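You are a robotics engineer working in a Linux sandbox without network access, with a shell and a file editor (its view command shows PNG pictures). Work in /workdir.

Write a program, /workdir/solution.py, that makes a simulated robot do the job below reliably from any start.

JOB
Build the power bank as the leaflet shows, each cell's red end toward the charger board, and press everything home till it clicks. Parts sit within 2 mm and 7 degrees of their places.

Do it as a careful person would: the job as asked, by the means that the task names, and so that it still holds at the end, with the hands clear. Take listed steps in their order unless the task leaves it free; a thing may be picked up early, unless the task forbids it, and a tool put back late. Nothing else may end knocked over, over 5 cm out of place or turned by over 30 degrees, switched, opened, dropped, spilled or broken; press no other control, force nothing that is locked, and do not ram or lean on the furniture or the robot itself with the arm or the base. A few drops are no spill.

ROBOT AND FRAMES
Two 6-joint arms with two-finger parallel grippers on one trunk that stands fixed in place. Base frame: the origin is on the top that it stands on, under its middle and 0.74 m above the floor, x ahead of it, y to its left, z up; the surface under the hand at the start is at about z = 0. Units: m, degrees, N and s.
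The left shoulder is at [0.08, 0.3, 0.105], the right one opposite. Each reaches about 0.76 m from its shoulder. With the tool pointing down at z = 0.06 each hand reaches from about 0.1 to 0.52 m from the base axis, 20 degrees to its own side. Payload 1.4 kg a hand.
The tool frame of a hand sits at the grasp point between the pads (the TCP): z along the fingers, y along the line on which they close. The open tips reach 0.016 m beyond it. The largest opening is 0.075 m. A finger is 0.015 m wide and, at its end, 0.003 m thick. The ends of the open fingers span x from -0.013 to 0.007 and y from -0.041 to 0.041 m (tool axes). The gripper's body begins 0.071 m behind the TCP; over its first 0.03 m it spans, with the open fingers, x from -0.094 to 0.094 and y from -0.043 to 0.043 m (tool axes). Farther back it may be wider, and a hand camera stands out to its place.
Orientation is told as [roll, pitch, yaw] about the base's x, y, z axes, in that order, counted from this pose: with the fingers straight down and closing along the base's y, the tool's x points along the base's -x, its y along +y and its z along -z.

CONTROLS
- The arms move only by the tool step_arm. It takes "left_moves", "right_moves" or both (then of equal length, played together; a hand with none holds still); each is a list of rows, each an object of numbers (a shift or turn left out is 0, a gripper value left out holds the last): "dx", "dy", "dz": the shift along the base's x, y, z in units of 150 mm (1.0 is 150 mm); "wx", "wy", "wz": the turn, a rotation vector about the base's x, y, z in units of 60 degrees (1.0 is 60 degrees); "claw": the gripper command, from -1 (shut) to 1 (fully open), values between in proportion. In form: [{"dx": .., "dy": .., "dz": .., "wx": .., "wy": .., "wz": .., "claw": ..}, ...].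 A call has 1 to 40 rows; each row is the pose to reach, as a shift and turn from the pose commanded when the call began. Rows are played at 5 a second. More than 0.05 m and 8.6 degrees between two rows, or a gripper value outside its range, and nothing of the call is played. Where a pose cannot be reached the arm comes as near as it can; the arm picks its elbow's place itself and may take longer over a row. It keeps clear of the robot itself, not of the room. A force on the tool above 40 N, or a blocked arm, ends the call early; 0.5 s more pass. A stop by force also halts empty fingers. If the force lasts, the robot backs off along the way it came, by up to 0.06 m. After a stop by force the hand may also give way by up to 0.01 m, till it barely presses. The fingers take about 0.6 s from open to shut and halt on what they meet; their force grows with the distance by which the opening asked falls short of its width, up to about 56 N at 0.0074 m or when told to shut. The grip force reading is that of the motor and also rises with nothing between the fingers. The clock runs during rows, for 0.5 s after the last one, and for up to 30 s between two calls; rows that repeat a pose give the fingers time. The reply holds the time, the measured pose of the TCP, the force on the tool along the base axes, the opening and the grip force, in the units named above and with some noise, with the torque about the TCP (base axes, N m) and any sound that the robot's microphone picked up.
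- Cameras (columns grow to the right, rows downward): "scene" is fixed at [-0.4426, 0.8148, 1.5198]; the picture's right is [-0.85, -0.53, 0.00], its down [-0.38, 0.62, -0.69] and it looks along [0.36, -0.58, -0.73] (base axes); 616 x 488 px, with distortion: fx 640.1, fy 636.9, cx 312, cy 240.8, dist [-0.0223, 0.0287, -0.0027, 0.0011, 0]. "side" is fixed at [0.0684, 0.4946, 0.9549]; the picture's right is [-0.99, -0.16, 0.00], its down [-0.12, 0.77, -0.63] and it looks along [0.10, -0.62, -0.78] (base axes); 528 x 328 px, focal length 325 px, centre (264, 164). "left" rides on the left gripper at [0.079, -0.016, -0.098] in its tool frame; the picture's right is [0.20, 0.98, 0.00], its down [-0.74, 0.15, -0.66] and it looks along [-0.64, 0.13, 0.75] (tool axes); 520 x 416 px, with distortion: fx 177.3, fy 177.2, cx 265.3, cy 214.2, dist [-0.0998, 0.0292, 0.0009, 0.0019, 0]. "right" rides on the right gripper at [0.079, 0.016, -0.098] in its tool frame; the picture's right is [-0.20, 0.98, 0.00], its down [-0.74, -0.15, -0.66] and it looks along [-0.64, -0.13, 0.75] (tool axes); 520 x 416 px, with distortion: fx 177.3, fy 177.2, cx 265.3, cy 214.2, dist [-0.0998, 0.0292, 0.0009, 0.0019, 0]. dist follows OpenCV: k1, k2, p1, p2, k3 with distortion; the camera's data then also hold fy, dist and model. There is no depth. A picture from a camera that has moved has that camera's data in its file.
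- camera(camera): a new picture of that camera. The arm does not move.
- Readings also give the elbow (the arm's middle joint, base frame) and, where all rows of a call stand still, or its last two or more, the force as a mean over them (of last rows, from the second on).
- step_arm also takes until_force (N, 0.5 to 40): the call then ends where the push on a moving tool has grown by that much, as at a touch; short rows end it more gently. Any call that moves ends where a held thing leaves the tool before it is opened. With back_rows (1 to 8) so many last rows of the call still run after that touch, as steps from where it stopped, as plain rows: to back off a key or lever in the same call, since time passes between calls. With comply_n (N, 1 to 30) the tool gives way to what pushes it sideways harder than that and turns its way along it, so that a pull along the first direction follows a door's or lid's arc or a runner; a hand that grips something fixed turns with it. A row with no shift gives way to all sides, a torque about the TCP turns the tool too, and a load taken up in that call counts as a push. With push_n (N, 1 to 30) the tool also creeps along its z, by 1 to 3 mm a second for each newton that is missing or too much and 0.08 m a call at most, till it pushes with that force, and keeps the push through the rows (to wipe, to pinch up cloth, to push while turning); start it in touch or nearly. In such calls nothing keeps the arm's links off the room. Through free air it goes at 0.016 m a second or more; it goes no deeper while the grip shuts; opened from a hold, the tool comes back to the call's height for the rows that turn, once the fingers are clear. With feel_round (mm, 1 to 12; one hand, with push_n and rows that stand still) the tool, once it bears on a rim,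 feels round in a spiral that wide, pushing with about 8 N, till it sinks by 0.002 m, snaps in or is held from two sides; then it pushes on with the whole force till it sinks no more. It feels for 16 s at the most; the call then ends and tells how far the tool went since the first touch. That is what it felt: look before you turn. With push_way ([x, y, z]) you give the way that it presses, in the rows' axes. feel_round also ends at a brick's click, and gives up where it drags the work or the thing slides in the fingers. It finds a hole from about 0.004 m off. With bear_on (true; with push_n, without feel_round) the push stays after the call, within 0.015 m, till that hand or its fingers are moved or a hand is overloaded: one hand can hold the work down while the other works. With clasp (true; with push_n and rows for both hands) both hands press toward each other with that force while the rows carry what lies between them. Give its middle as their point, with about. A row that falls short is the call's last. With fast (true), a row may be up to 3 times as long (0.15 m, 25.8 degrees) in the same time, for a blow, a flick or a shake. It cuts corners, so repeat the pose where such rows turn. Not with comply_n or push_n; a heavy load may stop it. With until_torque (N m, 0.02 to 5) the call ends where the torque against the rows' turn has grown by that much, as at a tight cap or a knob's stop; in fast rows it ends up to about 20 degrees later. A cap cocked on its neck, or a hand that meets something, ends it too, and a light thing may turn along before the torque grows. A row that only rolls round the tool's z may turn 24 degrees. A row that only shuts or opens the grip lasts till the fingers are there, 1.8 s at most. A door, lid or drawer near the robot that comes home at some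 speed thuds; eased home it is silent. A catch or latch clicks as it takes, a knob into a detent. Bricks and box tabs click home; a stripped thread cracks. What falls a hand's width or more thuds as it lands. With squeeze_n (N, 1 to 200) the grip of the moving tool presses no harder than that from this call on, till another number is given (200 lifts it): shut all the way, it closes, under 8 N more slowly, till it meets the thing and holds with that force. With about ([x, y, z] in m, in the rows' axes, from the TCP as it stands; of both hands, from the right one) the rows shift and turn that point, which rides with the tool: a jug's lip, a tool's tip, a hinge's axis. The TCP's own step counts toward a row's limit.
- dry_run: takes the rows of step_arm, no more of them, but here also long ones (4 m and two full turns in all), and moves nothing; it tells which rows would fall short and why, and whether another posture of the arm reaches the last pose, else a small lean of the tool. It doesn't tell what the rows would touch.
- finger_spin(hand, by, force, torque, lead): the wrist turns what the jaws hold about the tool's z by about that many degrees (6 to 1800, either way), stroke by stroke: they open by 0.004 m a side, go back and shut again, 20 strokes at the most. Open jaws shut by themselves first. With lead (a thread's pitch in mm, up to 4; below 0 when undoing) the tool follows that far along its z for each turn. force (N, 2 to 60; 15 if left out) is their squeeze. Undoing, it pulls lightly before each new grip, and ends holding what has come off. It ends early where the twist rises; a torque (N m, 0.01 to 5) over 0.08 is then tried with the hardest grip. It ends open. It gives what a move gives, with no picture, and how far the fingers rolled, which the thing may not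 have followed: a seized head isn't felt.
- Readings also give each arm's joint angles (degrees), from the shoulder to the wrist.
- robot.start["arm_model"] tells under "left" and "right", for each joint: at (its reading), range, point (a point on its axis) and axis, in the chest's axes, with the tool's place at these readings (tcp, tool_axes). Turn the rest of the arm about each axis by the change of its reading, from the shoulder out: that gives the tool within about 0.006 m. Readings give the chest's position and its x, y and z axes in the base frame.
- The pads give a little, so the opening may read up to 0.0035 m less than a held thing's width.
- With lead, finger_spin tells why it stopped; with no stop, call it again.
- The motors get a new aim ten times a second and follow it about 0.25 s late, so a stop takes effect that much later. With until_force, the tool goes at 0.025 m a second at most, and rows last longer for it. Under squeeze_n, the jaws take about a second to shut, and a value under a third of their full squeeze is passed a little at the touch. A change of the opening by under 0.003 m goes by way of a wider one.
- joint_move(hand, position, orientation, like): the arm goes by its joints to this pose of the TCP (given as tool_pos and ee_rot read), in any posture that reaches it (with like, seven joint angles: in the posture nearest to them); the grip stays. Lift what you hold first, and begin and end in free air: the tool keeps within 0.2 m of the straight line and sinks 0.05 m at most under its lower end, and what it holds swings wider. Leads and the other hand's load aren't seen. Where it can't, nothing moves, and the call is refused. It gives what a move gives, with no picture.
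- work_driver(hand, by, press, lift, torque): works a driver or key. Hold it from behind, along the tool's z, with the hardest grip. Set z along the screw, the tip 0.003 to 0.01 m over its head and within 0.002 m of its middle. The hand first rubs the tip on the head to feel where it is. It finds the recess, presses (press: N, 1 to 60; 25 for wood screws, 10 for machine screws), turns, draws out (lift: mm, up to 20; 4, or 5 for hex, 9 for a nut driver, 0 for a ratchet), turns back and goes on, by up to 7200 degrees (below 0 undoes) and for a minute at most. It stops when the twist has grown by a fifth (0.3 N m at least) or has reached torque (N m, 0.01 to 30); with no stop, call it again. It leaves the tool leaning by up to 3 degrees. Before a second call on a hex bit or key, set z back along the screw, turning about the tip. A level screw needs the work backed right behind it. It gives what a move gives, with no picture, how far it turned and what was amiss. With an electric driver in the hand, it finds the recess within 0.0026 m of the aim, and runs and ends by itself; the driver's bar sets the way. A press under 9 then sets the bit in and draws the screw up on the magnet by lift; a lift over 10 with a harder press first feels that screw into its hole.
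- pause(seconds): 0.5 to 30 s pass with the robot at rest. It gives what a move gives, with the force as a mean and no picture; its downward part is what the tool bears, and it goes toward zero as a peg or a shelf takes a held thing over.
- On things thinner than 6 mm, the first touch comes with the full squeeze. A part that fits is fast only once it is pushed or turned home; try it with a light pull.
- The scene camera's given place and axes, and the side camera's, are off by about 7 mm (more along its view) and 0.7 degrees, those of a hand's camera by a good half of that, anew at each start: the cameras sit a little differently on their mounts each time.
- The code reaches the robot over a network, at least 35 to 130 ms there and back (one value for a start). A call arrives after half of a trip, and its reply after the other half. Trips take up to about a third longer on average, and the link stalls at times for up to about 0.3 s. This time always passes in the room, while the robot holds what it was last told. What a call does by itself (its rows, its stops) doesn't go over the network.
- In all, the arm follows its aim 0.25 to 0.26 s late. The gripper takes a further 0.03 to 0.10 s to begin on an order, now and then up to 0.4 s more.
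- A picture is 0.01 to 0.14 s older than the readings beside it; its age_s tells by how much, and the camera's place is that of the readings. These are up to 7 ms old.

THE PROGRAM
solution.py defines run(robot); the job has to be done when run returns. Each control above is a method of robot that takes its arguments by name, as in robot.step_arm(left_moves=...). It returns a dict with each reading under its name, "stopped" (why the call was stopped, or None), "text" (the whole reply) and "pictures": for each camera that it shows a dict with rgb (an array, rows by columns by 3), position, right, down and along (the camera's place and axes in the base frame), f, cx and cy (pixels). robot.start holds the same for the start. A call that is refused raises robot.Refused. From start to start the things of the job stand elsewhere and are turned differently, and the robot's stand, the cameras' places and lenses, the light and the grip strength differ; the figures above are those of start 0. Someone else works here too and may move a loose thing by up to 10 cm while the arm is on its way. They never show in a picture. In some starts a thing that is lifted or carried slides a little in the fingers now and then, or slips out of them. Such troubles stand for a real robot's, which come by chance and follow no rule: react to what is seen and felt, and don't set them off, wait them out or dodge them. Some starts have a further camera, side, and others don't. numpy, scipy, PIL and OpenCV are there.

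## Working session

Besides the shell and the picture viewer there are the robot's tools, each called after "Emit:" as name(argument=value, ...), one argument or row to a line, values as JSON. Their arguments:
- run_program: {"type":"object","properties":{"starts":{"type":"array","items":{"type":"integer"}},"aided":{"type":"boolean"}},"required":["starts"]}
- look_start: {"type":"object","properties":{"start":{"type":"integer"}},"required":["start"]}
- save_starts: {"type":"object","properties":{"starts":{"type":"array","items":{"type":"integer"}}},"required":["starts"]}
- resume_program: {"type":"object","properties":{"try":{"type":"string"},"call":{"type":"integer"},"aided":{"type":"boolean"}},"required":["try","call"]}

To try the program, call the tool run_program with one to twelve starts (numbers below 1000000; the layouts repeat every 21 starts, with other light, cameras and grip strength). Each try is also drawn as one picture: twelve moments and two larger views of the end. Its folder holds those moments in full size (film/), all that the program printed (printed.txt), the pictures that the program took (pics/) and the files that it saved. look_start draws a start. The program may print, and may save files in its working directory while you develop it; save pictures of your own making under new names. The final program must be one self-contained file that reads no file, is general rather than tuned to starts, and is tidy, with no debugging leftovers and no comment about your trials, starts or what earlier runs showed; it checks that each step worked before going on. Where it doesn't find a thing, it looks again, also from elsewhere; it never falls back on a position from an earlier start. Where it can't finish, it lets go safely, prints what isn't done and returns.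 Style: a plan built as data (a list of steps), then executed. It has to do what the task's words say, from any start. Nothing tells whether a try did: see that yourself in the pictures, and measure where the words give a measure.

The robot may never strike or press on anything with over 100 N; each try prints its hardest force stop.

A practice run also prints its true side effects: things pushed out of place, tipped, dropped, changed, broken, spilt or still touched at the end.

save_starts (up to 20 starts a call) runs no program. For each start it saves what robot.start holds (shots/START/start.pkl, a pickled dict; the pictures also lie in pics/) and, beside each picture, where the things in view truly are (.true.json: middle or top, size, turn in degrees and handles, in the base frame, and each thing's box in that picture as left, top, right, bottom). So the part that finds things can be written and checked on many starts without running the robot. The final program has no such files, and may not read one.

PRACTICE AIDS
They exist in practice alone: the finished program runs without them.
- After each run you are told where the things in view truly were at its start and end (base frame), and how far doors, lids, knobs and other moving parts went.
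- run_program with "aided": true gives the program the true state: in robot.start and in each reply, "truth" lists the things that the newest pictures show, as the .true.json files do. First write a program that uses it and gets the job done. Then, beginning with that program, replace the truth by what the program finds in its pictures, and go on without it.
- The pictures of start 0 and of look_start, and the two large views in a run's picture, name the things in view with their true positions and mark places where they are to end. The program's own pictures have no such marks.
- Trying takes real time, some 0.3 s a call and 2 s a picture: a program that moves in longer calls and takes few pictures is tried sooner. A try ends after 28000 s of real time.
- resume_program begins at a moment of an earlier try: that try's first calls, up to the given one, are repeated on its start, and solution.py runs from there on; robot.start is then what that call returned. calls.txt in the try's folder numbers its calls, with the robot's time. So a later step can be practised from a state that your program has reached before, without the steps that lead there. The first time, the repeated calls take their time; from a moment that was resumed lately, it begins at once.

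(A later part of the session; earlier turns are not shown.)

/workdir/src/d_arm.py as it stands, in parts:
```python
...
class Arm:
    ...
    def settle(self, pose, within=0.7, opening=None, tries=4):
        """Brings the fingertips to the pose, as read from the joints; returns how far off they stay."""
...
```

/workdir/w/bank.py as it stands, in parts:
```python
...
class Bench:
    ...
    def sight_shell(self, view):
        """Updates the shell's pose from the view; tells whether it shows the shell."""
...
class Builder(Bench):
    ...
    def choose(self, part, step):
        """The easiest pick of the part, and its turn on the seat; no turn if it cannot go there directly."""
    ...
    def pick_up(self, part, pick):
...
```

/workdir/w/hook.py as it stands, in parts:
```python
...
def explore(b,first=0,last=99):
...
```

Emit:
run_program(
  starts=[15,17,3,5,10,13],
  aided=true,
)

```text
start 15: the program ran to its end; ended at 332 s after 212 calls; force stops 0; side effects: pb gauge is still touched; picture: runs/034_start15/film.png
truly, at the start (base frame, m): white bank shell middle [0.29, -0.206, 0.012], turned -89.0 degrees; red contact strip middle [0.339, -0.027, 0.014], turned 3.0 degrees; yellow contact strip middle [0.385, -0.025, 0.014], turned 3.0 degrees; black contact strip middle [0.431, -0.022, 0.014], turned 3.0 degrees; charger board middle [0.251, -0.007, 0.018], turned -87.0 degrees; level display middle [0.194, -0.151, 0.008], turned -171.0 degrees; blue button cap middle [0.473, -0.053, 0.008], turned 88.0 degrees; round green cell middle [0.17, -0.569, 0.009], turned 134.0 degrees; round green cell middle [0.155, -0.05, 0.009], turned 82.0 degrees; round green cell middle [0.311, -0.322, 0.009], turned -145.0 degrees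; round green cell middle [0.192, -0.31, 0.009], turned -151.0 degrees; round green cell middle [0.491, -0.402, 0.009], turned 110.0 degrees; round green cell middle [0.489, -0.52, 0.009], turned -102.0 degrees; orange cell strap middle [0.271, -0.546, 0.013], turned -110.0 degrees; orange cell strap middle [0.366, -0.579, 0.013], turned -110.0 degrees; blue bank lid middle [0.415, -0.217, 0.019], turned -112.0 degrees
truly, at the end (base frame, m): white bank shell middle [0.288, -0.206, 0.012], turned -88.0 degrees; red contact strip middle [0.339, -0.027, 0.014], turned 3.0 degrees; yellow contact strip middle [0.385, -0.025, 0.014], turned 3.0 degrees; black contact strip middle [0.431, -0.022, 0.014], turned 3.0 degrees; charger board middle [0.286, -0.132, 0.013], turned -88.0 degrees; level display middle [0.289, -0.132, 0.041], turned 91.0 degrees; blue button cap middle [0.287, -0.134, 0.013], turned 91.0 degrees; round green cell middle [0.17, -0.569, 0.009], turned 134.0 degrees; round green cell middle [0.155, -0.05, 0.009], turned 82.0 degrees; round green cell middle [0.311, -0.322, 0.009], turned -145.0 degrees; round green cell middle [0.192, -0.31, 0.009], turned -151.0 degrees; round green cell middle [0.491, -0.402, 0.009], turned 110.0 degrees; round green cell middle [0.489, -0.52, 0.009], turned -102.0 degrees; orange cell strap middle [0.271, -0.546, 0.013], turned -110.0 degrees; orange cell strap middle [0.366, -0.579, 0.013], turned -110.0 degrees; blue bank lid middle [0.415, -0.217, 0.019], turned -112.0 degrees
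calls 212 sim 332 real 312 cpu 38

start 17: the program ran to its end; ended at 811 s after 620 calls; force stops 0; side effects: pb cell is still touched; picture: runs/034_start17/film.png
truly, at the start (base frame, m): white bank shell middle [0.266, -0.328, 0.012], turned -82.0 degrees; red contact strip middle [0.337, -0.143, 0.014], turned -4.0 degrees; yellow contact strip middle [0.383, -0.147, 0.014], turned -4.0 degrees; black contact strip middle [0.429, -0.15, 0.014], turned -4.0 degrees; charger board middle [0.253, -0.112, 0.018], turned -94.0 degrees; level display middle [0.301, -0.041, 0.008], turned 9.0 degrees; blue button cap middle [0.428, -0.031, 0.008], turned -155.0 degrees; round green cell middle [0.477, -0.489, 0.012], turned -128.0 degrees; round green cell middle [0.147, -0.424, 0.009], turned -89.0 degrees; round green cell middle [0.39, -0.476, 0.016], turned -33.0 degrees; round green cell middle [0.169, -0.34, 0.009], turned -142.0 degrees; round green cell middle [0.493, -0.59, 0.009], turned 94.0 degrees; round green cell middle [0.133, -0.519, 0.009], turned -65.0 degrees; orange cell strap middle [0.307, -0.644, 0.013], turned -92.0 degrees; orange cell strap middle [0.407, -0.647, 0.013], turned -92.0 degrees; blue bank lid middle [0.392, -0.332, 0.019], turned -98.0 degrees
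truly, at the end (base frame, m): white bank shell middle [0.266, -0.321, 0.012], turned -81.0 degrees; red contact strip middle [0.257, -0.266, 0.012], turned -81.0 degrees; yellow contact strip middle [0.268, -0.335, 0.012], turned -80.0 degrees; black contact strip middle [0.429, -0.15, 0.014], turned -4.0 degrees; charger board middle [0.253, -0.112, 0.018], turned -94.0 degrees; level display middle [0.254, -0.247, 0.011], turned -81.0 degrees; blue button cap middle [0.242, -0.256, 0.011], turned -178.0 degrees; round green cell middle [0.477, -0.489, 0.012], turned -128.0 degrees; round green cell middle [0.241, -0.304, 0.013], turned -82.0 degrees; round green cell middle [0.262, -0.301, 0.013], turned -81.0 degrees; round green cell middle [0.284, -0.296, 0.036], turned -81.0 degrees; round green cell middle [0.493, -0.59, 0.009], turned 94.0 degrees; round green cell middle [0.133, -0.519, 0.009], turned -65.0 degrees; orange cell strap middle [0.307, -0.644, 0.013], turned -92.0 degrees; orange cell strap middle [0.407, -0.647, 0.013], turned -92.0 degrees; blue bank lid middle [0.392, -0.332, 0.019], turned -98.0 degrees
calls 620 sim 811 real 705 cpu 132

start 3: the program ran to its end; ended at 1032 s after 633 calls; force stops 0; side effects: pb lid is still touched; picture: runs/034_start3/film.png
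truly, at the start (base frame, m): white bank shell middle [0.277, -0.269, 0.012], turned -93.0 degrees; red contact strip middle [0.372, -0.088, 0.014], turned -3.0 degrees; yellow contact strip middle [0.418, -0.09, 0.014], turned -3.0 degrees; black contact strip middle [0.464, -0.092, 0.014], turned -3.0 degrees; charger board middle [0.287, -0.058, 0.018], turned -93.0 degrees; level display middle [0.171, -0.196, 0.008], turned -69.0 degrees; round green cell middle [0.094, -0.557, 0.009], turned 144.0 degrees; round green cell middle [0.13, -0.381, 0.009], turned 90.0 degrees; round green cell middle [0.353, -0.549, 0.014], turned -155.0 degrees; round green cell middle [0.416, -0.503, 0.014], turned -7.0 degrees; round green cell middle [0.188, -0.672, 0.009], turned 12.0 degrees; round green cell middle [0.435, -0.622, 0.009], turned 137.0 degrees; orange cell strap middle [0.257, -0.611, 0.013], turned -93.0 degrees; orange cell strap middle [0.357, -0.616, 0.013], turned -93.0 degrees; blue bank lid middle [0.413, -0.32, 0.019], turned -83.0 degrees; teal back cover middle [0.42, 0.24, 0.018], turned -90.0 degrees
truly, at the end (base frame, m): white bank shell middle [0.276, -0.265, 0.012], turned -94.0 degrees; red contact strip middle [0.281, -0.209, 0.012], turned -94.0 degrees; yellow contact strip middle [0.276, -0.279, 0.012], turned -93.0 degrees; black contact strip middle [0.464, -0.092, 0.014], turned -3.0 degrees; charger board middle [0.281, -0.192, 0.013], turned -94.0 degrees; level display middle [0.284, -0.192, 0.017], turned -94.0 degrees; round green cell middle [0.094, -0.557, 0.009], turned 144.0 degrees; round green cell middle [0.273, -0.314, 0.013], turned -94.0 degrees; round green cell middle [0.278, -0.244, 0.013], turned -94.0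 degrees; round green cell middle [0.295, -0.315, 0.013], turned -94.0 degrees; round green cell middle [0.188, -0.672, 0.009], turned 12.0 degrees; round green cell middle [0.251, -0.312, 0.013], turned -94.0 degrees; orange cell strap middle [0.273, -0.314, 0.021], turned -94.0 degrees; orange cell strap middle [0.278, -0.244, 0.021], turned -94.0 degrees; blue bank lid middle [0.277, -0.264, 0.032], turned -94.0 degrees; teal back cover middle [0.42, 0.24, 0.018], turned -90.0 degrees
calls 633 sim 1032 real 784 cpu 85

start 5: the program ran to its end; ended at 813 s after 524 calls; force stops 0; side effects: pb cell is still touched; picture: runs/034_start5/film.png
truly, at the start (base frame, m): white bank shell middle [0.293, -0.294, 0.012], turned -91.0 degrees; red contact strip middle [0.385, -0.104, 0.014], turned 11.0 degrees; yellow contact strip middle [0.43, -0.095, 0.014], turned 11.0 degrees; black contact strip middle [0.475, -0.086, 0.014], turned 11.0 degrees; charger board middle [0.296, -0.096, 0.018], turned -79.0 degrees; level display middle [0.138, -0.313, 0.008], turned -127.0 degrees; round green cell middle [0.192, -0.414, 0.009], turned 164.0 degrees; round green cell middle [0.383, -0.485, 0.014], turned -81.0 degrees; round green cell middle [0.095, -0.458, 0.009], turned 130.0 degrees; round green cell middle [0.179, -0.251, 0.009], turned -123.0 degrees; round green cell middle [0.27, -0.7, 0.009], turned -165.0 degrees; round green cell middle [0.479, -0.605, 0.009], turned 91.0 degrees; orange cell strap middle [0.17, -0.617, 0.013], turned -101.0 degrees; orange cell strap middle [0.268, -0.635, 0.013], turned -101.0 degrees; blue bank lid middle [0.407, -0.325, 0.019], turned -98.0 degrees; teal back cover middle [0.42,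 0.24, 0.018], turned -90.0 degrees
truly, at the end (base frame, m): white bank shell middle [0.277, -0.29, 0.012], turned -93.0 degrees; red contact strip middle [0.28, -0.234, 0.012], turned -93.0 degrees; yellow contact strip middle [0.43, -0.095, 0.014], turned 11.0 degrees; black contact strip middle [0.475, -0.086, 0.014], turned 11.0 degrees; charger board middle [0.281, -0.217, 0.013], turned -93.0 degrees; level display middle [0.284, -0.217, 0.017], turned -92.0 degrees; blue button cap middle [0.269, -0.221, 0.02], turned 62.0 degrees; round green cell middle [0.3, -0.27, 0.013], turned -93.0 degrees; round green cell middle [0.278, -0.27, 0.013], turned -93.0 degrees; round green cell middle [0.256, -0.268, 0.013], turned -93.0 degrees; round green cell middle [0.274, -0.339, 0.013], turned -93.0 degrees; round green cell middle [0.003, -0.539, 0.013], turned 163.0 degrees; round green cell middle [0.479, -0.605, 0.009], turned 91.0 degrees; orange cell strap middle [0.17, -0.617, 0.013], turned -101.0 degrees; orange cell strap middle [0.268, -0.635, 0.013], turned -101.0 degrees; blue bank lid middle [0.407, -0.325, 0.019], turned -98.0 degrees
calls 524 sim 812 real 675 cpu 87

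start 10: the program ran to its end; ended at 503 s after 352 calls; force stops 0; side effects: pb cell is still touched; picture: runs/034_start10/film.png
truly, at the start (base frame, m): white bank shell middle [0.272, -0.325, 0.012], turned -98.0 degrees; red contact strip middle [0.348, -0.13, 0.014], turned 0.0 degrees; yellow contact strip middle [0.394, -0.13, 0.014], turned 0.0 degrees; black contact strip middle [0.44, -0.13, 0.014], turned 0.0 degrees; charger board middle [0.262, -0.105, 0.018], turned -90.0 degrees; level display middle [0.133, -0.277, 0.008], turned -156.0 degrees; blue button cap middle [0.411, -0.05, 0.008], turned -76.0 degrees; round green cell middle [0.177, -0.408, 0.009], turned 60.0 degrees; round green cell middle [0.112, -0.582, 0.009], turned -13.0 degrees; round green cell middle [0.284, -0.207, 0.009], turned 1.0 degrees; round green cell middle [0.474, -0.639, 0.009], turned 179.0 degrees; round green cell middle [0.272, -0.505, 0.015], turned -136.0 degrees; round green cell middle [0.485, -0.329, 0.009], turned -111.0 degrees; orange cell strap middle [0.269, -0.676, 0.013], turned -67.0 degrees; orange cell strap middle [0.361, -0.636, 0.013], turned -67.0 degrees; blue bank lid middle [0.402, -0.313, 0.019], turned -90.0 degrees
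truly, at the end (base frame, m): white bank shell middle [0.273, -0.323, 0.012], turned -97.0 degrees; red contact strip middle [0.28, -0.267, 0.012], turned -97.0 degrees; yellow contact strip middle [0.271, -0.336, 0.012], turned -97.0 degrees; black contact strip middle [0.439, -0.13, 0.014], turned 0.0 degrees; charger board middle [0.283, -0.25, 0.013], turned -97.0 degrees; level display middle [0.12, -0.266, 0.008], turned -102.0 degrees; blue button cap middle [0.271, -0.254, 0.02], turned -99.0 degrees; round green cell middle [0.177, -0.408, 0.02], turned 60.0 degrees; round green cell middle [0.112, -0.582, 0.009], turned -13.0 degrees; round green cell middle [0.284, -0.207, 0.009], turned 1.0 degrees; round green cell middle [0.474, -0.639, 0.009], turned 179.0 degrees; round green cell middle [0.276, -0.302, 0.013], turned -97.0 degrees; round green cell middle [0.485, -0.329, 0.009], turned -111.0 degrees; orange cell strap middle [0.269, -0.676, 0.013], turned -67.0 degrees; orange cell strap middle [0.361, -0.636, 0.013], turned -67.0 degrees; blue bank lid middle [0.402, -0.313, 0.019], turned -90.0 degrees
calls 352 sim 502 real 419 cpu 71

start 13: the program ran to its end; ended at 1076 s after 761 calls; force stops 1, the hardest at 40 N; side effects: pb lid is still touched; picture: runs/034_start13/film.png
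truly, at the start (base frame, m): white bank shell middle [0.283, -0.328, 0.012], turned -91.0 degrees; red contact strip middle [0.295, -0.105, 0.014], turned -3.0 degrees; yellow contact strip middle [0.341, -0.108, 0.014], turned -3.0 degrees; black contact strip middle [0.387, -0.11, 0.014], turned -3.0 degrees; charger board middle [0.21, -0.076, 0.018], turned -93.0 degrees; level display middle [0.467, -0.174, 0.008], turned -168.0 degrees; blue button cap middle [0.269, -0.064, 0.013], turned 83.0 degrees; round green cell middle [0.191, -0.313, 0.009], turned 24.0 degrees; round green cell middle [0.237, -0.47, 0.014], turned 33.0 degrees; round green cell middle [0.208, -0.688, 0.009], turned -17.0 degrees; round green cell middle [0.481, -0.649, 0.009], turned 89.0 degrees; round green cell middle [0.353, -0.692, 0.009], turned 98.0 degrees; round green cell middle [0.29, -0.663, 0.009], turned -175.0 degrees; orange cell strap middle [0.254, -0.604, 0.013], turned -89.0 degrees; orange cell strap middle [0.354, -0.602, 0.013], turned -89.0 degrees; blue bank lid middle [0.393, -0.314, 0.019], turned -80.0 degrees
truly, at the end (base frame, m): white bank shell middle [0.284, -0.324, 0.012], turned -91.0 degrees; red contact strip middle [0.285, -0.268, 0.012], turned -91.0 degrees; yellow contact strip middle [0.284, -0.338, 0.012], turned -91.0 degrees; black contact strip middle [0.387, -0.11, 0.014], turned -3.0 degrees; charger board middle [0.21, -0.076, 0.018], turned -93.0 degrees; level display middle [0.285, -0.248, 0.011], turned 86.0 degrees; blue button cap middle [0.27, -0.256, 0.011], turned 51.0 degrees; round green cell middle [0.284, -0.303, 0.013], turned -91.0 degrees; round green cell middle [0.262, -0.303, 0.013], turned -91.0 degrees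; round green cell middle [0.306, -0.303, 0.013], turned -90.0 degrees; round green cell middle [0.481, -0.649, 0.009], turned 89.0 degrees; round green cell middle [0.261, -0.373, 0.013], turned -91.0 degrees; round green cell middle [0.283, -0.373, 0.013], turned -91.0 degrees; orange cell strap middle [0.283, -0.373, 0.021], turned -91.0 degrees; orange cell strap middle [0.284, -0.303, 0.021], turned -91.0 degrees; blue bank lid middle [0.282, -0.324, 0.031], turned -91.0 degrees
calls 761 sim 1076 real 837 cpu 129
```

```bash
cd /workdir; for r in runs/034_*; do echo == $r; grep -E 'STATE|STEP FAILED|!!|Error' $r/log.txt | sed -E 's/ +/ /g; s/STATE (.*) shell.* ([a-z]+\([^)]*\))$/STATE \1/' | cut -c1-170; done
```

```text
== runs/034_start10
[108 141s] !! None ['heard: snap']
[111 144s] STATE charger board
[148 204s] !! None ['heard: snap']
[151 206s] STATE button cap
[176 252s] STEP FAILED display the grip on the display failed
[177 252s] STATE display
[212 309s] STATE red strip
[249 370s] STATE yellow strip
[273 399s] STEP FAILED black strip the black strip cannot be reached
[274 399s] STATE black strip
[314 470s] !! None ['heard: snap']
[317 473s] STATE middle cell of the first row
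[352 502s] STEP FAILED right cell of the first row there is no clear way
== runs/034_start13
[159 152s] STEP FAILED charger board no board was found to pick up
[160 152s] STATE charger board shell [0.283, -0.328, 0.012] -91.0
[200 210s] STATE button cap
[241 276s] STATE display
[280 340s] STATE red strip
[316 396s] STATE yellow strip
[421 518s] STEP FAILED black strip no black strip was found to pick up
[422 518s] STATE black strip
[464 600s] !! None ['heard: snap']
[467 602s] STATE middle cell of the first row
[497 654s] !! None ['heard: snap']
[500 657s] STATE right cell of the first row
[542 734s] !! None ['heard: snap']
[545 736s] STATE left cell of the first row
[577 792s] !! None ['heard: snap']
[580 794s] STATE middle cell of the second row
[653 908s] !! stopped in row 2 (right hand): the force on the tool passed its limit at 40 N (the readings are from after the stop); the commanded pose is now the measured
[653 908s] STEP FAILED right cell of the second row stopped in row 2 (right hand): the force on the tool passed its limit at 40 N (the readings are from after the stop); 
[654 908s] STATE right cell of the second row
[654 908s] STEP FAILED left cell of the second row the cell cannot be looked at
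[655 908s] STATE left cell of the second row
[684 957s] !! None ['heard: snap']
[687 960s] STATE first strap
[725 1025s] !! None ['heard: snap']
[728 1027s] STATE second strap
[761 1076s] STEP FAILED lid the part or the shell has moved
== runs/034_start15
[104 140s] !! None ['heard: snap']
[107 143s] STATE charger board
[154 226s] STATE button cap
[212 332s] STEP FAILED display the display does not go in
== runs/034_start17
[180 191s] STEP FAILED charger board no board was found to pick up
[181 191s] STATE charger board shell [0.266, -0.328, 0.012] -82.0
[217 255s] STATE button cap
[254 315s] STATE display
[300 381s] STATE red strip
[334 436s] STATE yellow strip
[517 633s] STEP FAILED black strip no black strip was found to pick up
[518 633s] STATE black strip
[557 704s] !! None ['heard: snap']
[560 706s] STATE middle cell of the first row
[599 775s] !! None ['heard: snap']
[602 778s] STATE right cell of the first row
[620 811s] STEP FAILED left cell of the first row the part or the shell has moved
== runs/034_start3
[105 142s] !! None ['heard: snap']
[108 145s] STATE charger board
[129 186s] !! None ['heard: snap']
[146 208s] STATE button cap
[186 274s] !! None ['heard: snap']
[189 277s] STATE display
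[234 354s] STATE red strip
[269 408s] STATE yellow strip
[299 453s] STEP FAILED black strip the grip on the black strip failed
[300 453s] STATE black strip
[331 506s] !! None ['heard: snap']
[334 509s] STATE middle cell of the first row
[345 531s] !! None ["right hand out of reach, approached as far as the arm can: row 6 (row 6: the arm would meet the robot's body; short by 0.003 m and 1.0 degrees)"]
[345 531s] STEP FAILED right cell of the first row a pose is out of reach
[346 531s] STATE right cell of the first row
[357 546s] !! None ["right hand out of reach, approached as far as the arm can: row 4 (row 4: the arm would meet the robot's body; short by 0.004 m and 0.0 degrees)"]
[357 546s] STEP FAILED left cell of the first row a pose is out of reach
[358 546s] STATE left cell of the first row
[404 632s] !! None ['heard: snap']
[407 635s] STATE middle cell of the second row
[455 725s] !! None ['heard: snap']
[458 728s] STATE right cell of the second row
[506 827s] !! None ['heard: snap']
[509 829s] STATE left cell of the second row
[549 901s] !! None ['heard: snap']
[552 904s] STATE first strap
[593 975s] !! None ['heard: snap']
[596 978s] STATE second strap
[633 1032s] STEP FAILED lid the part or the shell has moved
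== runs/034_start5
[130 156s] !! None ['heard: snap']
[133 159s] STATE charger board
[173 228s] !! None ['heard: snap']
[176 231s] STATE button cap
[206 285s] !! None ['heard: snap']
[209 288s] STATE display
[301 429s] STATE red strip
[307 438s] STEP FAILED yellow strip the yellow strip cannot be reached
[308 438s] STATE yellow strip
[322 450s] STEP FAILED black strip the black strip cannot be reached
[323 450s] STATE black strip
[372 536s] STATE middle cell of the first row
[410 610s] !! None ['heard: snap']
[413 612s] STATE right cell of the first row
[445 668s] !! None ['heard: snap']
[448 671s] STATE left cell of the first row
[501 766s] !! None ['heard: snap']
[504 768s] STATE middle cell of the second row
[524 812s] !! None ["right hand out of reach, approached as far as the arm can: row 6 (row 6: the arm would meet the robot's body; short by 0.006 m and 0.0 degrees)"]
[524 812s] STEP FAILED right cell of the second row a pose is out of reach
```

```bash
cd /workdir
cat > w/lg.sh <<'EOF'
#!/bin/sh
# lg.sh RUN START [from-call] [to-call] : condensed log
awk -v a=${3:-0} -v b=${4:-99999} '{n=substr($1,2)+0; if ($1 ~ /^\[/ && n>=a && n<=b) print}' /workdir/runs/$(printf %03d $1)_start$2/log.txt | grep -v -E "SAVED|calibrate|settle.*-> 0\.[0-9]|let_go|find |choose.*->|insert |pick_up.*->|fetch|align .*->|sight_shell.*True|(glide|push).*-> None err.*F \[ ?-?[0-3]\.[0-9]* +-?[0-3]\.[0-9]* +-?[0-${Z:-3}]\.[0-9]* *\]${X:+|$X}" | sed -E 's/ +/ /g; s/(err \[ ?[^ ]+ [^ ]+ [^ ]+)[^]]*/\1/; s/ trim.*//; s/ arr -> True Fit\(P\([^)]*\)//; s/close_in .*END/close_in/; s/locate .*->/locate/; s/(sight_loose v[0-9]+) .*->/\1/; s/(approach [a-z ]*) -> .*Pick/\1 Pick/; s/^\[([0-9]+) [0-9]+s\]/\1/; s/-> None //; s/push P\([^)]*\)/push/; s/(STATE [a-z ]*) shell .* ([a-z]+\([^)]*\))$/\1/;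 s/(grip .*) at P.*/\1/; s/ of the (first|second) row//;s/(inspect [a-z ]*) -> .* (v[0-9]+)/\1 \2/; s/lower P\([^)]*\)/lower/' | cut -c1-${W:-170}
EOF
sh w/lg.sh 34 3 270 640
```

```text
272 sight_loose v272 None 
275 sight_loose v275 None 
275 locate None 
278 sight_loose v278 None 
281 sight_loose v281 None 
281 locate None 
288 sight_loose v288 Fit(P(479.5,-81.8,9.6 h177.6 t0.1) s0.62 v1.00) 
291 sight_loose v291 Fit(P(477.1,-85.6,8.9 h177.9 t0.1) s0.60 v1.00) 
291 locate Fit(P(476.9,-86.0,14.6 h177.8 t0.1) s0.60 v1.00) 
291 approach black strip Pick(P(-0.0,-0.1,14.5 h90.0 t12.0) y90 w3 o15 c3.0) P(0.0,0.0,0.0 h0.0 t0.0)) 
295 close_in Fit(P(477.6,-85.6,15.2 h177.8 t0.1) s0.30 v0.97)
297 grip 4.30 15 4.2
298 grip 0 15 0.2
299 grip 15.00 14.8
299 pick_up black strip@P(476.9,-86.0,14.6 h177.8 t0.1) Pick(P(-0.0,-0.1,14.5 h90.0 t12.0) y90 w3 o15 c3.0) TROUBLE the grip on the black strip failed
299 STEP FAILED black strip the grip on the black strip failed
300 STATE black strip
303 sight_loose v303 Fit(P(366.7,-546.5,13.3 h-155.5 t0.7) s0.98 v1.00) 
306 sight_loose v306 Fit(P(366.8,-546.4,15.1 h-154.7 t3.0) s0.94 v1.00) 
306 locate Fit(P(366.6,-546.2,14.6 h-155.2 t0.1) s0.00 v0.00) 
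306 approach middle cell Pick(P(-0.0,0.0,-3.0 h-0.0 t0.0) y180 w18 o30 c1.2) P(0.0,0.0,0.0 h0.0 t0.0)) 
310 close_in Fit(P(367.1,-545.7,14.7 h-155.1 t0.1) s0.86 v1.00)
312 grip 0 15 17.3
316 sight_held v316 s0.87 v0.62) held P(0.3,0.2,-3.2 h-0.2 t0.1) EST (-19.9,2.8,48.5) y-0 t0 TRUE (-20.2,3.9,48.0) y-1 t1 foot39
318 sight_held v318 s0.83 v0.62) held P(0.3,0.1,-3.1 h-0.2 t0.1) EST (-20.7,1.1,36.2) y0 t0 TRUE (-22.1,1.8,36.0) y0 t1 foot27
320 sight_held v320 s0.82 v0.62) held P(0.3,0.2,-3.1 h-0.3 t0.2) EST (-20.9,0.7,36.9) y0 t0 TRUE (-21.1,1.9,37.0) y0 t1 foot27
322 sight_held v322 s0.90 v0.62) held P(0.3,0.1,-3.0 h-0.2 t0.1) EST (-20.8,0.6,36.7) y-0 t0 TRUE (-21.1,0.9,37.0) y0 t1 foot27
325 lower -> True 
326 grip 22.00 22.5
328 inspect middle cell v328 s0.89 EST (-20.2,-0.7,13.4) y-0 t3 TRUE (-21.1,0.9,13.0) y0 t6 foot3
331 !! None ['heard: snap']
333 press middle cell (0 0 9) -> True 
334 inspect middle cell v334 s0.96 EST (-20.5,-0.8,12.4) y-0 t3 TRUE (-21.1,0.9,13.0) y0 t6 foot3
334 STATE middle cell
337 sight_loose v337 Fit(P(144.2,-379.7,8.3 h89.7 t0.9) s0.97 v0.84) 
340 sight_loose v340 Fit(P(143.1,-378.8,8.8 h89.7 t0.8) s0.95 v1.00) 
340 locate Fit(P(143.7,-379.2,9.8 h89.9 t0.0) s0.00 v0.00) 
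340 approach right cell Pick(P(0.6,-0.0,-2.9 h-0.0 t12.0) y180 w18 o30 c2.3) P(0.0,0.0,0.0 h-0.0 t0.0)) 
344 close_in Fit(P(142.6,-379.2,9.2 h90.1 t0.1) s0.92 v1.00)
345 !! None ["right hand out of reach, approached as far as the arm can: row 6 (row 6: the arm would meet the robot's body; short by 0.003 m and 1.0 degrees)"]
345 glide P(142.6,-378.6,6.3 h90.1 t12.1) pace=6 shake=0.60 TROUBLE a pose is out of reach
345 pick_up cell@P(142.6,-379.2,9.2 h90.1 t0.1) Pick(P(0.6,-0.0,-2.9 h-0.0 t12.0) y180 w18 o30 c2.3) TROUBLE a pose is out of reach
345 STEP FAILED right cell a pose is out of reach
346 STATE right cell
349 sight_loose v349 Fit(P(142.8,-380.1,8.5 h89.9 t0.5) s0.95 v1.00) 
352 sight_loose v352 Fit(P(142.3,-379.6,8.0 h89.3 t1.6) s0.97 v1.00) 
352 locate Fit(P(142.9,-379.6,9.6 h89.9 t0.0) s0.00 v0.00) 
352 approach left cell Pick(P(-0.0,0.0,-3.0 h-0.0 t0.0) y180 w18 o30 c2.5) P(0.0,0.0,0.0 h-0.0 t0.0)) 
356 close_in Fit(P(143.2,-379.3,9.3 h90.0 t0.1) s0.87 v1.00)
357 !! None ["right hand out of reach, approached as far as the arm can: row 4 (row 4: the arm would meet the robot's body; short by 0.004 m and 0.0 degrees)"]
357 glide P(143.2,-379.3,6.3 h90.0 t0.1) pace=6 shake=0.60 TROUBLE a pose is out of reach
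357 pick_up cell@P(143.2,-379.3,9.3 h90.0 t0.1) Pick(P(-0.0,0.0,-3.0 h-0.0 t0.0) y180 w18 o30 c2.5) TROUBLE a pose is out of reach
357 STEP FAILED left cell a pose is out of reach
358 STATE left cell
361 sight_loose v361 Fit(P(143.2,-380.0,8.6 h90.0 t0.3) s0.96 v1.00) 
364 sight_loose v364 Fit(P(142.8,-379.0,8.6 h89.8 t0.6) s0.98 v1.00) 
364 locate Fit(P(143.3,-379.5,9.7 h90.0 t0.0) s0.00 v0.00) 
364 approach middle cell Pick(P(-16.0,0.0,-3.0 h-0.0 t0.0) y180 w18 o30 c3.0) P(0.0,0.0,0.0 h-0.0 t0.0)) 
370 settle P(143.0,-395.8,25.4 h89.9 t0.0) 1 tries=2 -> 1.83 err [-0.72 1.68 -2.7] F [-1.4 0.1 -0.5]
374 close_in Fit(P(143.1,-379.5,9.3 h89.9 t0.0) s0.88 v1.00)
376 grip 0 15 17.4
380 sight_held v380 s0.80 v0.68) held P(15.4,0.0,-3.3 h-0.0 t1.3) EST (46.6,1.6,49.9) y-0 t1 TRUE (46.0,1.4,49.0) y-1 t0 foot40
382 sight_held v382 s0.79 v0.68) held P(15.3,0.1,-3.3 h0.0 t1.3) EST (47.9,0.4,35.6) y-0 t1 TRUE (46.0,1.4,36.0) y0 t1 foot26
384 settle P(288.0,-295.8,35.0 h-92.8 t1.5) 0.50 tries=2 -> 1.54 err [ 0.03 1.54 -0.71] F [-0.6 -1.1 -0.6]
385 sight_held v385 s0.77 v0.68) held P(15.2,0.1,-3.3 h0.1 t1.4) EST (47.7,1.0,36.6) y-0 t0 TRUE (47.0,1.5,36.0) y0 t1 foot27
388 sight_held v388 s0.79 v0.68) held P(15.1,0.1,-3.3 h0.2 t1.5) EST (49.2,1.5,37.4) y-0 t0 TRUE (47.9,2.5,37.0) y0 t2 foot28
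391 sight_held v391 s0.79 v0.68) held P(15.0,0.1,-3.2 h0.3 t1.6) EST (49.1,1.2,36.6) y0 t0 TRUE (49.0,1.6,36.0) y0 t2 foot26
393 sight_held v393 s0.80 v0.68) held P(14.9,0.1,-3.2 h0.3 t1.6) EST (49.5,1.0,36.8) y-0 t0 TRUE (49.0,1.6,37.0) y0 t2 foot27
397 lower -> True 
398 grip 22.00 22.2
400 inspect middle cell v400 s0.90 EST (50.6,-0.7,13.9) y-1 t3 TRUE (49.1,0.4,13.0) y0 t7 foot3
404 !! None ['heard: snap']
404 push 8 err [-1.41 1.48 -1.92] F [-0.7 0.2 7.8]
406 press middle cell (0 0 9) -> True 
407 inspect middle cell v407 s0.93 EST (50.2,-0.8,13.2) y-0 t3 TRUE (49.2,-0.6,13.0) y0 t7 foot3
407 STATE middle cell
414 sight_loose v414 Fit(P(454.0,-619.7,6.5 h140.3 t5.0) s0.80 v0.81) 
417 sight_loose v417 Fit(P(450.5,-624.4,4.5 h134.4 t3.8) s0.91 v1.00) 
417 locate Fit(P(450.6,-619.6,9.7 h137.0 t0.0) s0.00 v0.00) 
417 approach right cell Pick(P(-0.6,0.0,-2.9 h-0.0 t12.0) y180 w18 o30 c1.6) P(0.0,0.0,0.0 h0.0 t0.0)) 
423 settle P(448.0,-615.1,26.9 h137.2 t12.0) 1 tries=2 -> 6.09 err [-5.92 -1.46 -1.35] F [-1.9 1.2 -0.6]
426 settle P(448.1,-615.3,26.9 h137.3 t12.0) 1 tries=2 -> 5.78 err [-4.8 -3.22 0.68] F [ 4.8 -3. 1.1]
429 settle P(447.5,-615.7,27.0 h137.0 t12.0) 1 tries=2 -> 5.43 err [-5.32 -1.05 0.6] F [-2.3 1.5 -0.8]
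429 close_in Fit(P(450.2,-618.2,9.5 h137.0 t0.0) s0.89 v0.95)
431 grip 0 15 17.1
435 sight_held v435 s0.76 v0.60) held P(-1.8,0.2,-1.6 h0.5 t12.0) EST (50.6,-19.0,48.8) y-1 t1 TRUE (50.4,-18.5,49.0) y0 t69 foot37
437 sight_held v437 s0.79 v0.59) held P(-1.8,0.2,-1.5 h0.4 t11.6) EST (49.2,-21.4,36.3) y0 t0 TRUE (48.6,-21.7,37.0) y1 t69 foot25
439 sight_held v439 s0.77 v0.59) held P(-1.8,0.1,-1.5 h0.3 t11.6) EST (49.0,-21.0,36.6) y0 t0 TRUE (48.6,-21.7,37.0) y1 t69 foot25
442 sight_held v442 s0.70 v0.66) held P(-1.9,0.6,-1.4 h1.2 t12.0) EST (49.9,-22.4,35.1) y-1 t1 TRUE (49.7,-22.6,36.0) y1 t68 foot24
444 sight_held v444 s0.76 v0.60) held P(-1.8,0.2,-1.5 h0.6 t11.8) EST (49.5,-20.8,36.2) y1 t0 TRUE (49.6,-21.6,37.0) y2 t69 foot25
446 settle P(263.4,-311.7,36.7 h-92.6 t12.0) 0.50 tries=2 -> 1.00 err [-0.47 0.89 -1.14] F [-0.4 -0.8 -0.6]
447 sight_held v447 s0.77 v0.59) held P(-1.8,0.1,-1.4 h0.4 t11.6) EST (48.8,-21.5,35.6) y0 t0 TRUE (48.7,-22.7,37.0) y1 t68 foot25
448 lower -> True 
449 grip 22.00 22.4
451 inspect right cell v451 s0.90 EST (48.6,-21.3,12.7) y-1 t4 TRUE (49.6,-21.6,13.0) y0 t82 foot3
455 !! None ['heard: snap']
455 push 8 err [ 0.44 1.51 -2.42] F [0. 0.7 6.9]
457 press right cell (0 0 9) -> True 
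458 inspect right cell v458 s0.93 EST (49.5,-21.8,12.0) y-0 t2 TRUE (49.6,-21.6,13.0) y0 t90 foot4
458 STATE right cell
461 sight_loose v461 Fit(P(430.3,-500.4,13.5 h-7.9 t2.0) s0.94 v0.72) 
464 sight_loose v464 Fit(P(430.9,-500.5,14.3 h-6.8 t0.2) s0.93 v1.00) 
464 locate Fit(P(430.4,-500.2,14.5 h-6.8 t0.1) s0.00 v0.00) 
464 approach left cell Pick(P(0.0,0.0,-3.0 h180.0 t0.0) y0 w18 o30 c1.0) P(0.0,0.0,0.0 h-0.0 t0.0)) 
470 settle P(431.1,-499.4,30.5 h173.2 t0.1) 1 tries=2 -> 4.86 err [-4.7 -1.23 -1.59] F [-2.5 1.1 -0.6]
473 settle P(430.7,-499.8,30.4 h173.1 t0.1) 1 tries=2 -> 3.79 err [-3.38 -1.73 -3.59] F [-0.7 0.4 -0.1]
476 settle P(431.2,-499.2,30.5 h173.3 t0.1) 1 tries=2 -> 4.33 err [-3.81 -2.05 -3.33] F [ 3.3 -1. 0.1]
476 close_in Fit(P(431.1,-499.2,14.4 h-6.7 t0.1) s0.93 v1.00)
478 grip 0 15 17.2
482 sight_held v482 s0.80 v0.58) held P(-4.1,0.1,-3.2 h179.7 t0.7) EST (49.2,23.0,46.9) y1 t2 TRUE (49.6,22.5,48.0) y1 t2 foot38
484 sight_held v484 s0.85 v0.58) held P(-4.1,0.1,-3.2 h179.8 t0.7) EST (47.7,20.6,35.3) y-0 t1 TRUE (46.6,21.3,35.0) y0 t2 foot25
486 settle P(308.8,-308.2,34.6 h86.5 t0.7) 0.50 tries=2 -> 1.36 err [-1.25 -0.54 -1.23] F [-0.1 -0.1 -1.1]
487 sight_held v487 s0.84 v0.58) held P(-4.1,-0.1,-3.1 h179.8 t0.8) EST (48.2,20.7,35.4) y-0 t1 TRUE (46.6,21.3,36.0) y0 t2 foot26
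489 settle P(308.8,-308.8,34.2 h86.3 t0.8) 0.50 tries=2 -> 1.13 err [-1.01 0.5 -0.36] F [-0.5 0.1 -1. ]
490 sight_held v490 s0.88 v0.59) held P(-4.1,-0.0,-3.1 h179.8 t0.9) EST (47.0,20.9,36.4) y0 t0 TRUE (47.6,22.4,36.0) y0 t2 foot26
493 sight_held v493 s0.88 v0.60) held P(-4.1,0.0,-3.1 h179.7 t0.9) EST (47.3,22.1,36.6) y0 t0 TRUE (46.5,23.3,37.0) y0 t3 foot27
496 sight_held v496 s0.88 v0.59) held P(-4.1,-0.0,-3.1 h179.7 t0.9) EST (47.7,21.3,36.3) y-0 t0 TRUE (46.6,22.3,36.0) y0 t3 foot26
499 lower -> True 
500 grip 22.00 22.6
502 inspect left cell v502 s0.96 EST (49.6,22.5,13.4) y1 t2 TRUE (49.6,22.5,13.0) y0 t0 foot4
506 !! None ['heard: snap']
506 push 8 err [-0.5 -0.97 -1.34] F [0.9 0.8 8.1]
508 press left cell (0 0 9) -> True 
509 inspect left cell v509 s0.93 EST (49.2,22.1,12.8) y-0 t2 TRUE (48.6,22.4,13.0) y0 t0 foot4
509 STATE left cell
512 sight_loose v512 Fit(P(370.5,-612.1,12.2 h-92.6 t0.1) s0.93 v0.63) 
515 sight_loose v515 Fit(P(372.4,-612.1,11.0 h-92.5 t0.1) s0.90 v0.91) 
515 locate Fit(P(370.3,-610.4,14.3 h-92.5 t0.1) s0.90 v0.91) 
515 approach first strap Pick(P(0.0,0.4,3.0 h-90.0 t12.0) y90 w14 o26 c1.8) P(0.0,0.0,0.0 h-0.0 t0.0)) 
521 settle P(370.2,-612.2,25.4 h177.4 t11.5) 1 tries=2 -> 3.04 err [-2.93 0.83 0.01] F [ 0.9 -2.4 -0.2]
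524 settle P(370.2,-612.5,25.7 h177.3 t11.5) 1 tries=2 -> 2.39 err [-1.69 1.69 -1.03] F [0.1 1.5 0.3]
527 settle P(370.2,-612.2,25.5 h177.3 t11.5) 1 tries=2 -> 3.61 err [-2.89 2.17 -3.66] F [-1.4 0.4 -0.1]
527 close_in Fit(P(372.2,-612.4,10.8 h-92.7 t0.5) s1.00 v1.00)
529 grip 0 15 13.3
533 sight_held v533 s0.94 v0.54) held P(-0.7,0.1,2.3 h-90.4 t11.8) EST (-25.1,0.7,43.0) y0 t1 TRUE (-24.2,1.3,43.0) y0 t3 foot39
535 sight_held v535 s0.98 v0.54) held P(-0.6,0.0,2.4 h-90.3 t11.9) EST (-23.4,-1.8,29.8) y-0 t1 TRUE (-23.9,-1.7,29.0) y0 t4 foot25
537 settle P(289.2,-240.1,30.3 h176.0 t12.0) 0.50 tries=2 -> 2.47 err [-1.15 2.19 -1.12] F [ 0.1 0. -0.6]
538 sight_held v538 s1.00 v0.54) held P(-0.5,-0.0,2.4 h-90.3 t11.9) EST (-23.5,-1.7,29.6) y0 t1 TRUE (-23.0,-0.6,29.0) y0 t4 foot25
540 settle P(289.1,-239.8,30.3 h176.2 t12.0) 0.50 tries=2 -> 1.04 err [-1.02 0.19 -0.44] F [-2.1 -0.7 -0.7]
541 sight_held v541 s0.98 v0.53) held P(-0.5,-0.0,2.4 h-90.3 t11.9) EST (-21.4,-1.4,30.4) y-0 t0 TRUE (-22.0,-0.5,29.0) y0 t3 foot26
543 sight_held v543 s0.96 v0.53) held P(-0.5,0.0,2.4 h-90.5 t12.0) EST (-20.9,-0.0,30.8) y0 t0 TRUE (-21.1,0.5,30.0) y0 t3 foot27
544 lower -> True 
545 grip 18.00 17.4
547 inspect first strap v547 s1.00 EST (-20.3,0.1,21.7) y0 t2 TRUE (-21.1,0.5,22.0) y0 t0 foot19
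549 !! None ['heard: snap']
551 press first strap (0 0 6) -> True 
552 inspect first strap v552 s1.00 EST (-20.7,0.6,21.7) y-0 t4 TRUE (-21.1,0.5,21.0) y0 t0 foot18
552 STATE first strap
555 sight_loose v555 Fit(P(271.3,-609.4,10.3 h-91.7 t0.1) s0.92 v0.66) 
558 sight_loose v558 Fit(P(272.4,-606.9,10.6 h-91.7 t0.1) s0.91 v1.00) 
558 locate Fit(P(271.7,-607.6,10.9 h-91.7 t0.0) s0.00 v0.00) 
558 approach second strap Pick(P(0.0,0.0,3.0 h-90.0 t0.0) y90 w14 o26 c1.0) P(0.0,0.0,0.0 h-0.0 t0.0)) 
564 settle P(271.9,-608.3,23.8 h178.0 t0.1) 1 tries=2 -> 2.85 err [-2.85 -0.02 0.03] F [ 0.2 -0.8 0.4]
567 settle P(272.4,-608.2,23.9 h178.1 t0.1) 1 tries=2 -> 1.99 err [-1.86 0.71 -1.12] F [-0.5 0. 1. ]
570 settle P(272.2,-608.2,23.8 h178.1 t0.1) 1 tries=2 -> 2.52 err [-2.34 0.92 -1.91] F [-0.4 0.2 -0.3]
570 close_in Fit(P(272.2,-608.2,10.8 h-91.9 t0.1) s0.97 v1.00)
572 grip 0 15 13.4
576 sight_held v576 s1.00 v0.56) held P(-0.9,0.1,2.0 h-90.2 t0.6) EST (48.1,-0.9,42.2) y0 t2 TRUE (49.2,-0.6,42.0) y0 t1 foot38
578 sight_held v578 s0.96 v0.56) held P(-1.0,0.0,1.9 h-90.1 t1.0) EST (47.1,-1.8,30.0) y-0 t1 TRUE (45.2,-1.8,29.0) y0 t0 foot26
580 settle P(285.0,-310.7,30.3 h176.4 t0.9) 0.50 tries=2 -> 1.55 err [-1.18 1.01 -0.51] F [-0.1 0.1 0.4]
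581 sight_held v581 s1.00 v0.56) held P(-1.0,0.0,1.9 h-90.0 t1.2) EST (47.9,-1.6,30.2) y-0 t1 TRUE (48.2,-0.6,30.0) y0 t0 foot27
583 settle P(284.9,-310.1,30.2 h176.6 t1.1) 0.50 tries=2 -> 1.73 err [-1.14 1.3 -0.14] F [ 0. 0.1 -0.3]
584 sight_held v584 s1.00 v0.56) held P(-1.0,-0.0,1.9 h-90.0 t1.3) EST (47.7,-1.7,30.7) y0 t0 TRUE (47.2,-1.7,30.0) y1 t1 foot27
586 sight_held v586 s1.00 v0.56) held P(-0.9,0.0,1.9 h-90.0 t1.2) EST (48.8,-0.5,30.5) y-0 t0 TRUE (48.1,0.4,30.0) y0 t1 foot26
587 lower -> True 
588 grip 18.00 17.4
590 inspect second strap v590 s1.00 EST (49.8,0.2,22.4) y-1 t3 TRUE (49.1,0.4,22.0) y0 t0 foot19
593 !! None ['heard: snap']
595 press second strap (0 0 6) -> True 
596 inspect second strap v596 s1.00 EST (49.4,0.1,21.1) y-0 t4 TRUE (49.1,0.4,21.0) y0 t0 foot18
596 STATE second strap
599 sight_loose v599 Fit(P(425.9,-315.0,17.3 h-82.9 t0.0) s1.00 v0.72) 
602 sight_loose v602 Fit(P(425.8,-317.4,17.5 h-83.2 t0.2) s0.99 v0.64) 
602 locate Fit(P(425.8,-316.0,17.1 h-83.1 t0.0) s0.00 v0.00) 
602 approach lid Pick(P(-0.0,0.0,2.0 h-0.0 t0.0) y180 w68 o75 c1.6) P(0.0,0.0,0.0 h-0.0 t0.0)) 
610 close_in Fit(P(425.6,-316.1,17.3 h-83.1 t0.0) s1.00 v0.60)
612 grip 0 15 67.3
616 sight_held v616 s1.00 v0.48) held P(-0.1,-0.0,3.2 h0.1 t0.4) EST (0.5,2.9,42.0) y0 t0 TRUE (-0.3,4.0,41.0) y0 t1 foot38
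616 sight_shell v616 -> False Fit(P(288.9,-238.7,0.7 h-92.8 t0.1) s0.71 v0.06)
619 find_shell 
622 sight_held v622 s1.00 v0.48) held P(-0.2,0.1,3.3 h0.1 t0.7) EST (-0.6,0.8,43.0) y-0 t0 TRUE (-0.1,1.0,41.0) y-1 t0 foot39
622 sight_shell v622 -> False Fit(P(318.0,-235.9,0.4 h-78.7 t0.1) s0.14 v0.19)
625 find_shell 
628 sight_held v628 s1.00 v0.48) held P(-0.2,0.1,3.4 h0.1 t0.8) EST (-0.8,1.2,42.6) y-1 t0 TRUE (-0.1,1.0,41.0) y-1 t0 foot38
628 sight_shell v628 -> False Fit(P(298.3,-260.8,0.3 h-105.7 t0.0) s0.00 v0.00)
631 find_shell 
633 sight_held v633 s1.00 v0.48) held P(-0.2,0.1,3.3 h0.1 t0.9) EST (-1.1,0.6,33.3) y-0 t0 TRUE (-1.1,0.9,32.0) y0 t1 foot28
633 sight_shell v633 -> False Fit(P(297.3,-247.3,0.1 h-107.0 t0.0) s0.19 v0.04)
633 align lid P(0.0,0.0,0.0 h-0.0 t0.0) TROUBLE the part or the shell has moved
633 STEP FAILED lid the part or the shell has moved
633 still holding
```

```bash
cd /workdir; for s in 13 17; do grep -A22 'get_bearings' runs/034_start$s/log.txt | grep -E '@' | cut -c1-80; sh w/lg.sh 34 $s 70 160 | head -30; done
```

```text
     cell@P(196.2,-313.5,8.4 h23.8 t2.9) 0.83
     cell@P(242.2,-472.5,12.7 h31.3 t2.3) 0.66
     cell@P(362.2,-707.8,8.2 h97.6 t1.2) 0.22
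     cell@P(213.3,-692.2,8.2 h-18.4 t1.4) 0.63
     cell@P(488.2,-650.7,8.2 h88.7 t0.4) 0.09
     cell@P(293.2,-665.0,10.4 h-171.4 t3.6) 0.62
     strap@P(359.0,-605.5,9.2 h90.7 t0.1) 0.61
     strap@P(258.1,-604.7,11.7 h90.7 t0.0) 0.51
     lid@P(396.9,-314.3,17.2 h-80.5 t0.0) 0.98
     display@P(469.9,-175.2,4.2 h-168.3 t0.1) 0.44
     board@P(214.1,-76.9,16.2 h-93.2 t0.0) 0.40
     black strip@P(393.2,-111.3,5.8 h177.3 t0.1) 0.24
     cap@P(280.5,-59.8,-1.4 h40.7 t0.1) 0.64
     red strip@P(301.6,-105.5,4.8 h177.0 t0.0) 0.53
     yellow strip@P(348.9,-107.7,4.3 h177.0 t0.0) 0.39
[66 56s]   find board  -> board@P(214.1,-76.9,16.2 h-93.2 t0.0) 
[66 56s]   choose board@P(214.1,-76.9,16.2 h-93.2 t0.0) charger board  -> (Pick(
[69 74s]    sight_loose v69 board@P(214.1,-76.9,16.2 h-93.2 t0.0) 12  -> Fit(P(2
[72 76s]    sight_loose v72 board@P(214.0,-75.8,15.5 h-92.9 t0.1) 6  -> None 
[75 79s]    sight_loose v75 board@P(214.0,-75.8,15.5 h-92.9 t0.1) 6  -> None 
[75 79s]   locate board@P(214.1,-76.9,16.2 h-93.2 t0.0) P(214.3,-73.9,21.9 h-93.
72 sight_loose v72 None 
75 sight_loose v75 None 
75 locate None 
81 sight_loose v81 Fit(P(214.4,-74.9,14.9 h-93.1 t0.0) s0.83 v1.00) 
84 sight_loose v84 None 
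87 sight_loose v87 None 
87 locate None 
93 sight_loose v93 Fit(P(214.1,-75.5,15.8 h-93.0 t0.0) s0.88 v1.00) 
96 sight_loose v96 None 
99 sight_loose v99 None 
99 locate None 
105 sight_loose v105 Fit(P(213.9,-76.0,15.6 h-93.0 t0.0) s0.85 v1.00) 
108 sight_loose v108 None 
111 sight_loose v111 None 
111 locate None 
117 sight_loose v117 Fit(P(213.6,-75.6,15.5 h-93.0 t0.0) s0.87 v1.00) 
120 sight_loose v120 None 
123 sight_loose v123 None 
123 locate None 
129 sight_loose v129 Fit(P(213.9,-75.9,15.4 h-92.9 t0.0) s0.84 v1.00) 
132 sight_loose v132 None 
135 sight_loose v135 None 
135 locate None 
141 sight_loose v141 Fit(P(213.7,-75.7,15.3 h-92.9 t0.1) s0.82 v1.00) 
144 sight_loose v144 None 
147 sight_loose v147 None 
147 locate None 
153 sight_loose v153 Fit(P(214.3,-74.9,15.6 h-92.7 t0.0) s0.82 v1.00) 
156 sight_loose v156 None 
159 sight_loose v159 None 
     cell@P(180.1,-340.8,4.6 h-142.4 t2.4) 0.74
     cell@P(142.0,-521.2,11.3 h-65.3 t1.7) 0.63
     cell@P(157.7,-427.1,7.7 h-89.4 t1.1) 0.75
     cell@P(509.9,-600.5,4.5 h101.5 t6.9) 0.29
     strap@P(315.5,-645.9,12.1 h-92.2 t0.0) 0.48
     lid@P(401.7,-333.6,17.6 h-98.2 t0.0) 0.99
     cell@P(487.4,-493.4,12.9 h-123.7 t1.1) 0.50
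     cell@P(400.3,-480.4,15.5 h-33.2 t2.9) 0.53
     strap@P(415.4,-650.5,11.5 h-91.7 t0.0) 0.40
     black strip@P(441.7,-148.6,3.7 h176.0 t0.1) 0.21
     display@P(311.1,-43.0,3.1 h-170.5 t0.1) 0.85
     board@P(262.8,-113.9,15.7 h-94.2 t0.0) 0.42
     cap@P(444.2,-30.2,-1.4 h24.5 t0.1) 0.59
     yellow strip@P(395.6,-148.4,5.8 h175.5 t0.0) 0.52
     red strip@P(352.4,-144.1,3.6 h175.8 t0.0) 0.48
[66 62s]   find board  -> board@P(262.8,-113.9,15.7 h-94.2 t0.0) 
[66 62s]   choose board@P(262.8,-113.9,15.7 h-94.2 t0.0) charger board  -> (Pick
[69 82s]    sight_loose v69 board@P(262.8,-113.9,15.7 h-94.2 t0.0) 12  -> Fit(P(
[72 84s]    sight_loose v72 board@P(264.4,-114.1,15.9 h-94.3 t0.0) 6  -> None 
[75 87s]    sight_loose v75 board@P(264.4,-114.1,15.9 h-94.3 t0.0) 6  -> None 
[75 87s]   locate board@P(262.8,-113.9,15.7 h-94.2 t0.0) P(263.0,-110.9,21.4 h-9
72 sight_loose v72 None 
75 sight_loose v75 None 
75 locate None 
84 sight_loose v84 Fit(P(263.3,-113.1,15.9 h-94.0 t0.0) s0.76 v1.00) 
87 sight_loose v87 None 
90 sight_loose v90 None 
90 locate None 
99 sight_loose v99 Fit(P(263.2,-112.9,16.1 h-94.0 t0.0) s0.76 v1.00) 
102 sight_loose v102 None 
105 sight_loose v105 None 
105 locate None 
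114 sight_loose v114 Fit(P(263.3,-113.0,15.9 h-94.0 t0.0) s0.77 v1.00) 
117 sight_loose v117 None 
120 sight_loose v120 None 
120 locate None 
129 sight_loose v129 Fit(P(263.3,-113.1,15.6 h-94.0 t0.1) s0.79 v1.00) 
132 sight_loose v132 None 
135 sight_loose v135 None 
135 locate None 
144 sight_loose v144 Fit(P(263.3,-112.9,15.8 h-94.1 t0.0) s0.79 v1.00) 
147 sight_loose v147 None 
150 sight_loose v150 None 
150 locate None 
159 sight_loose v159 Fit(P(263.5,-112.9,16.0 h-94.1 t0.0) s0.77 v1.00) 
```

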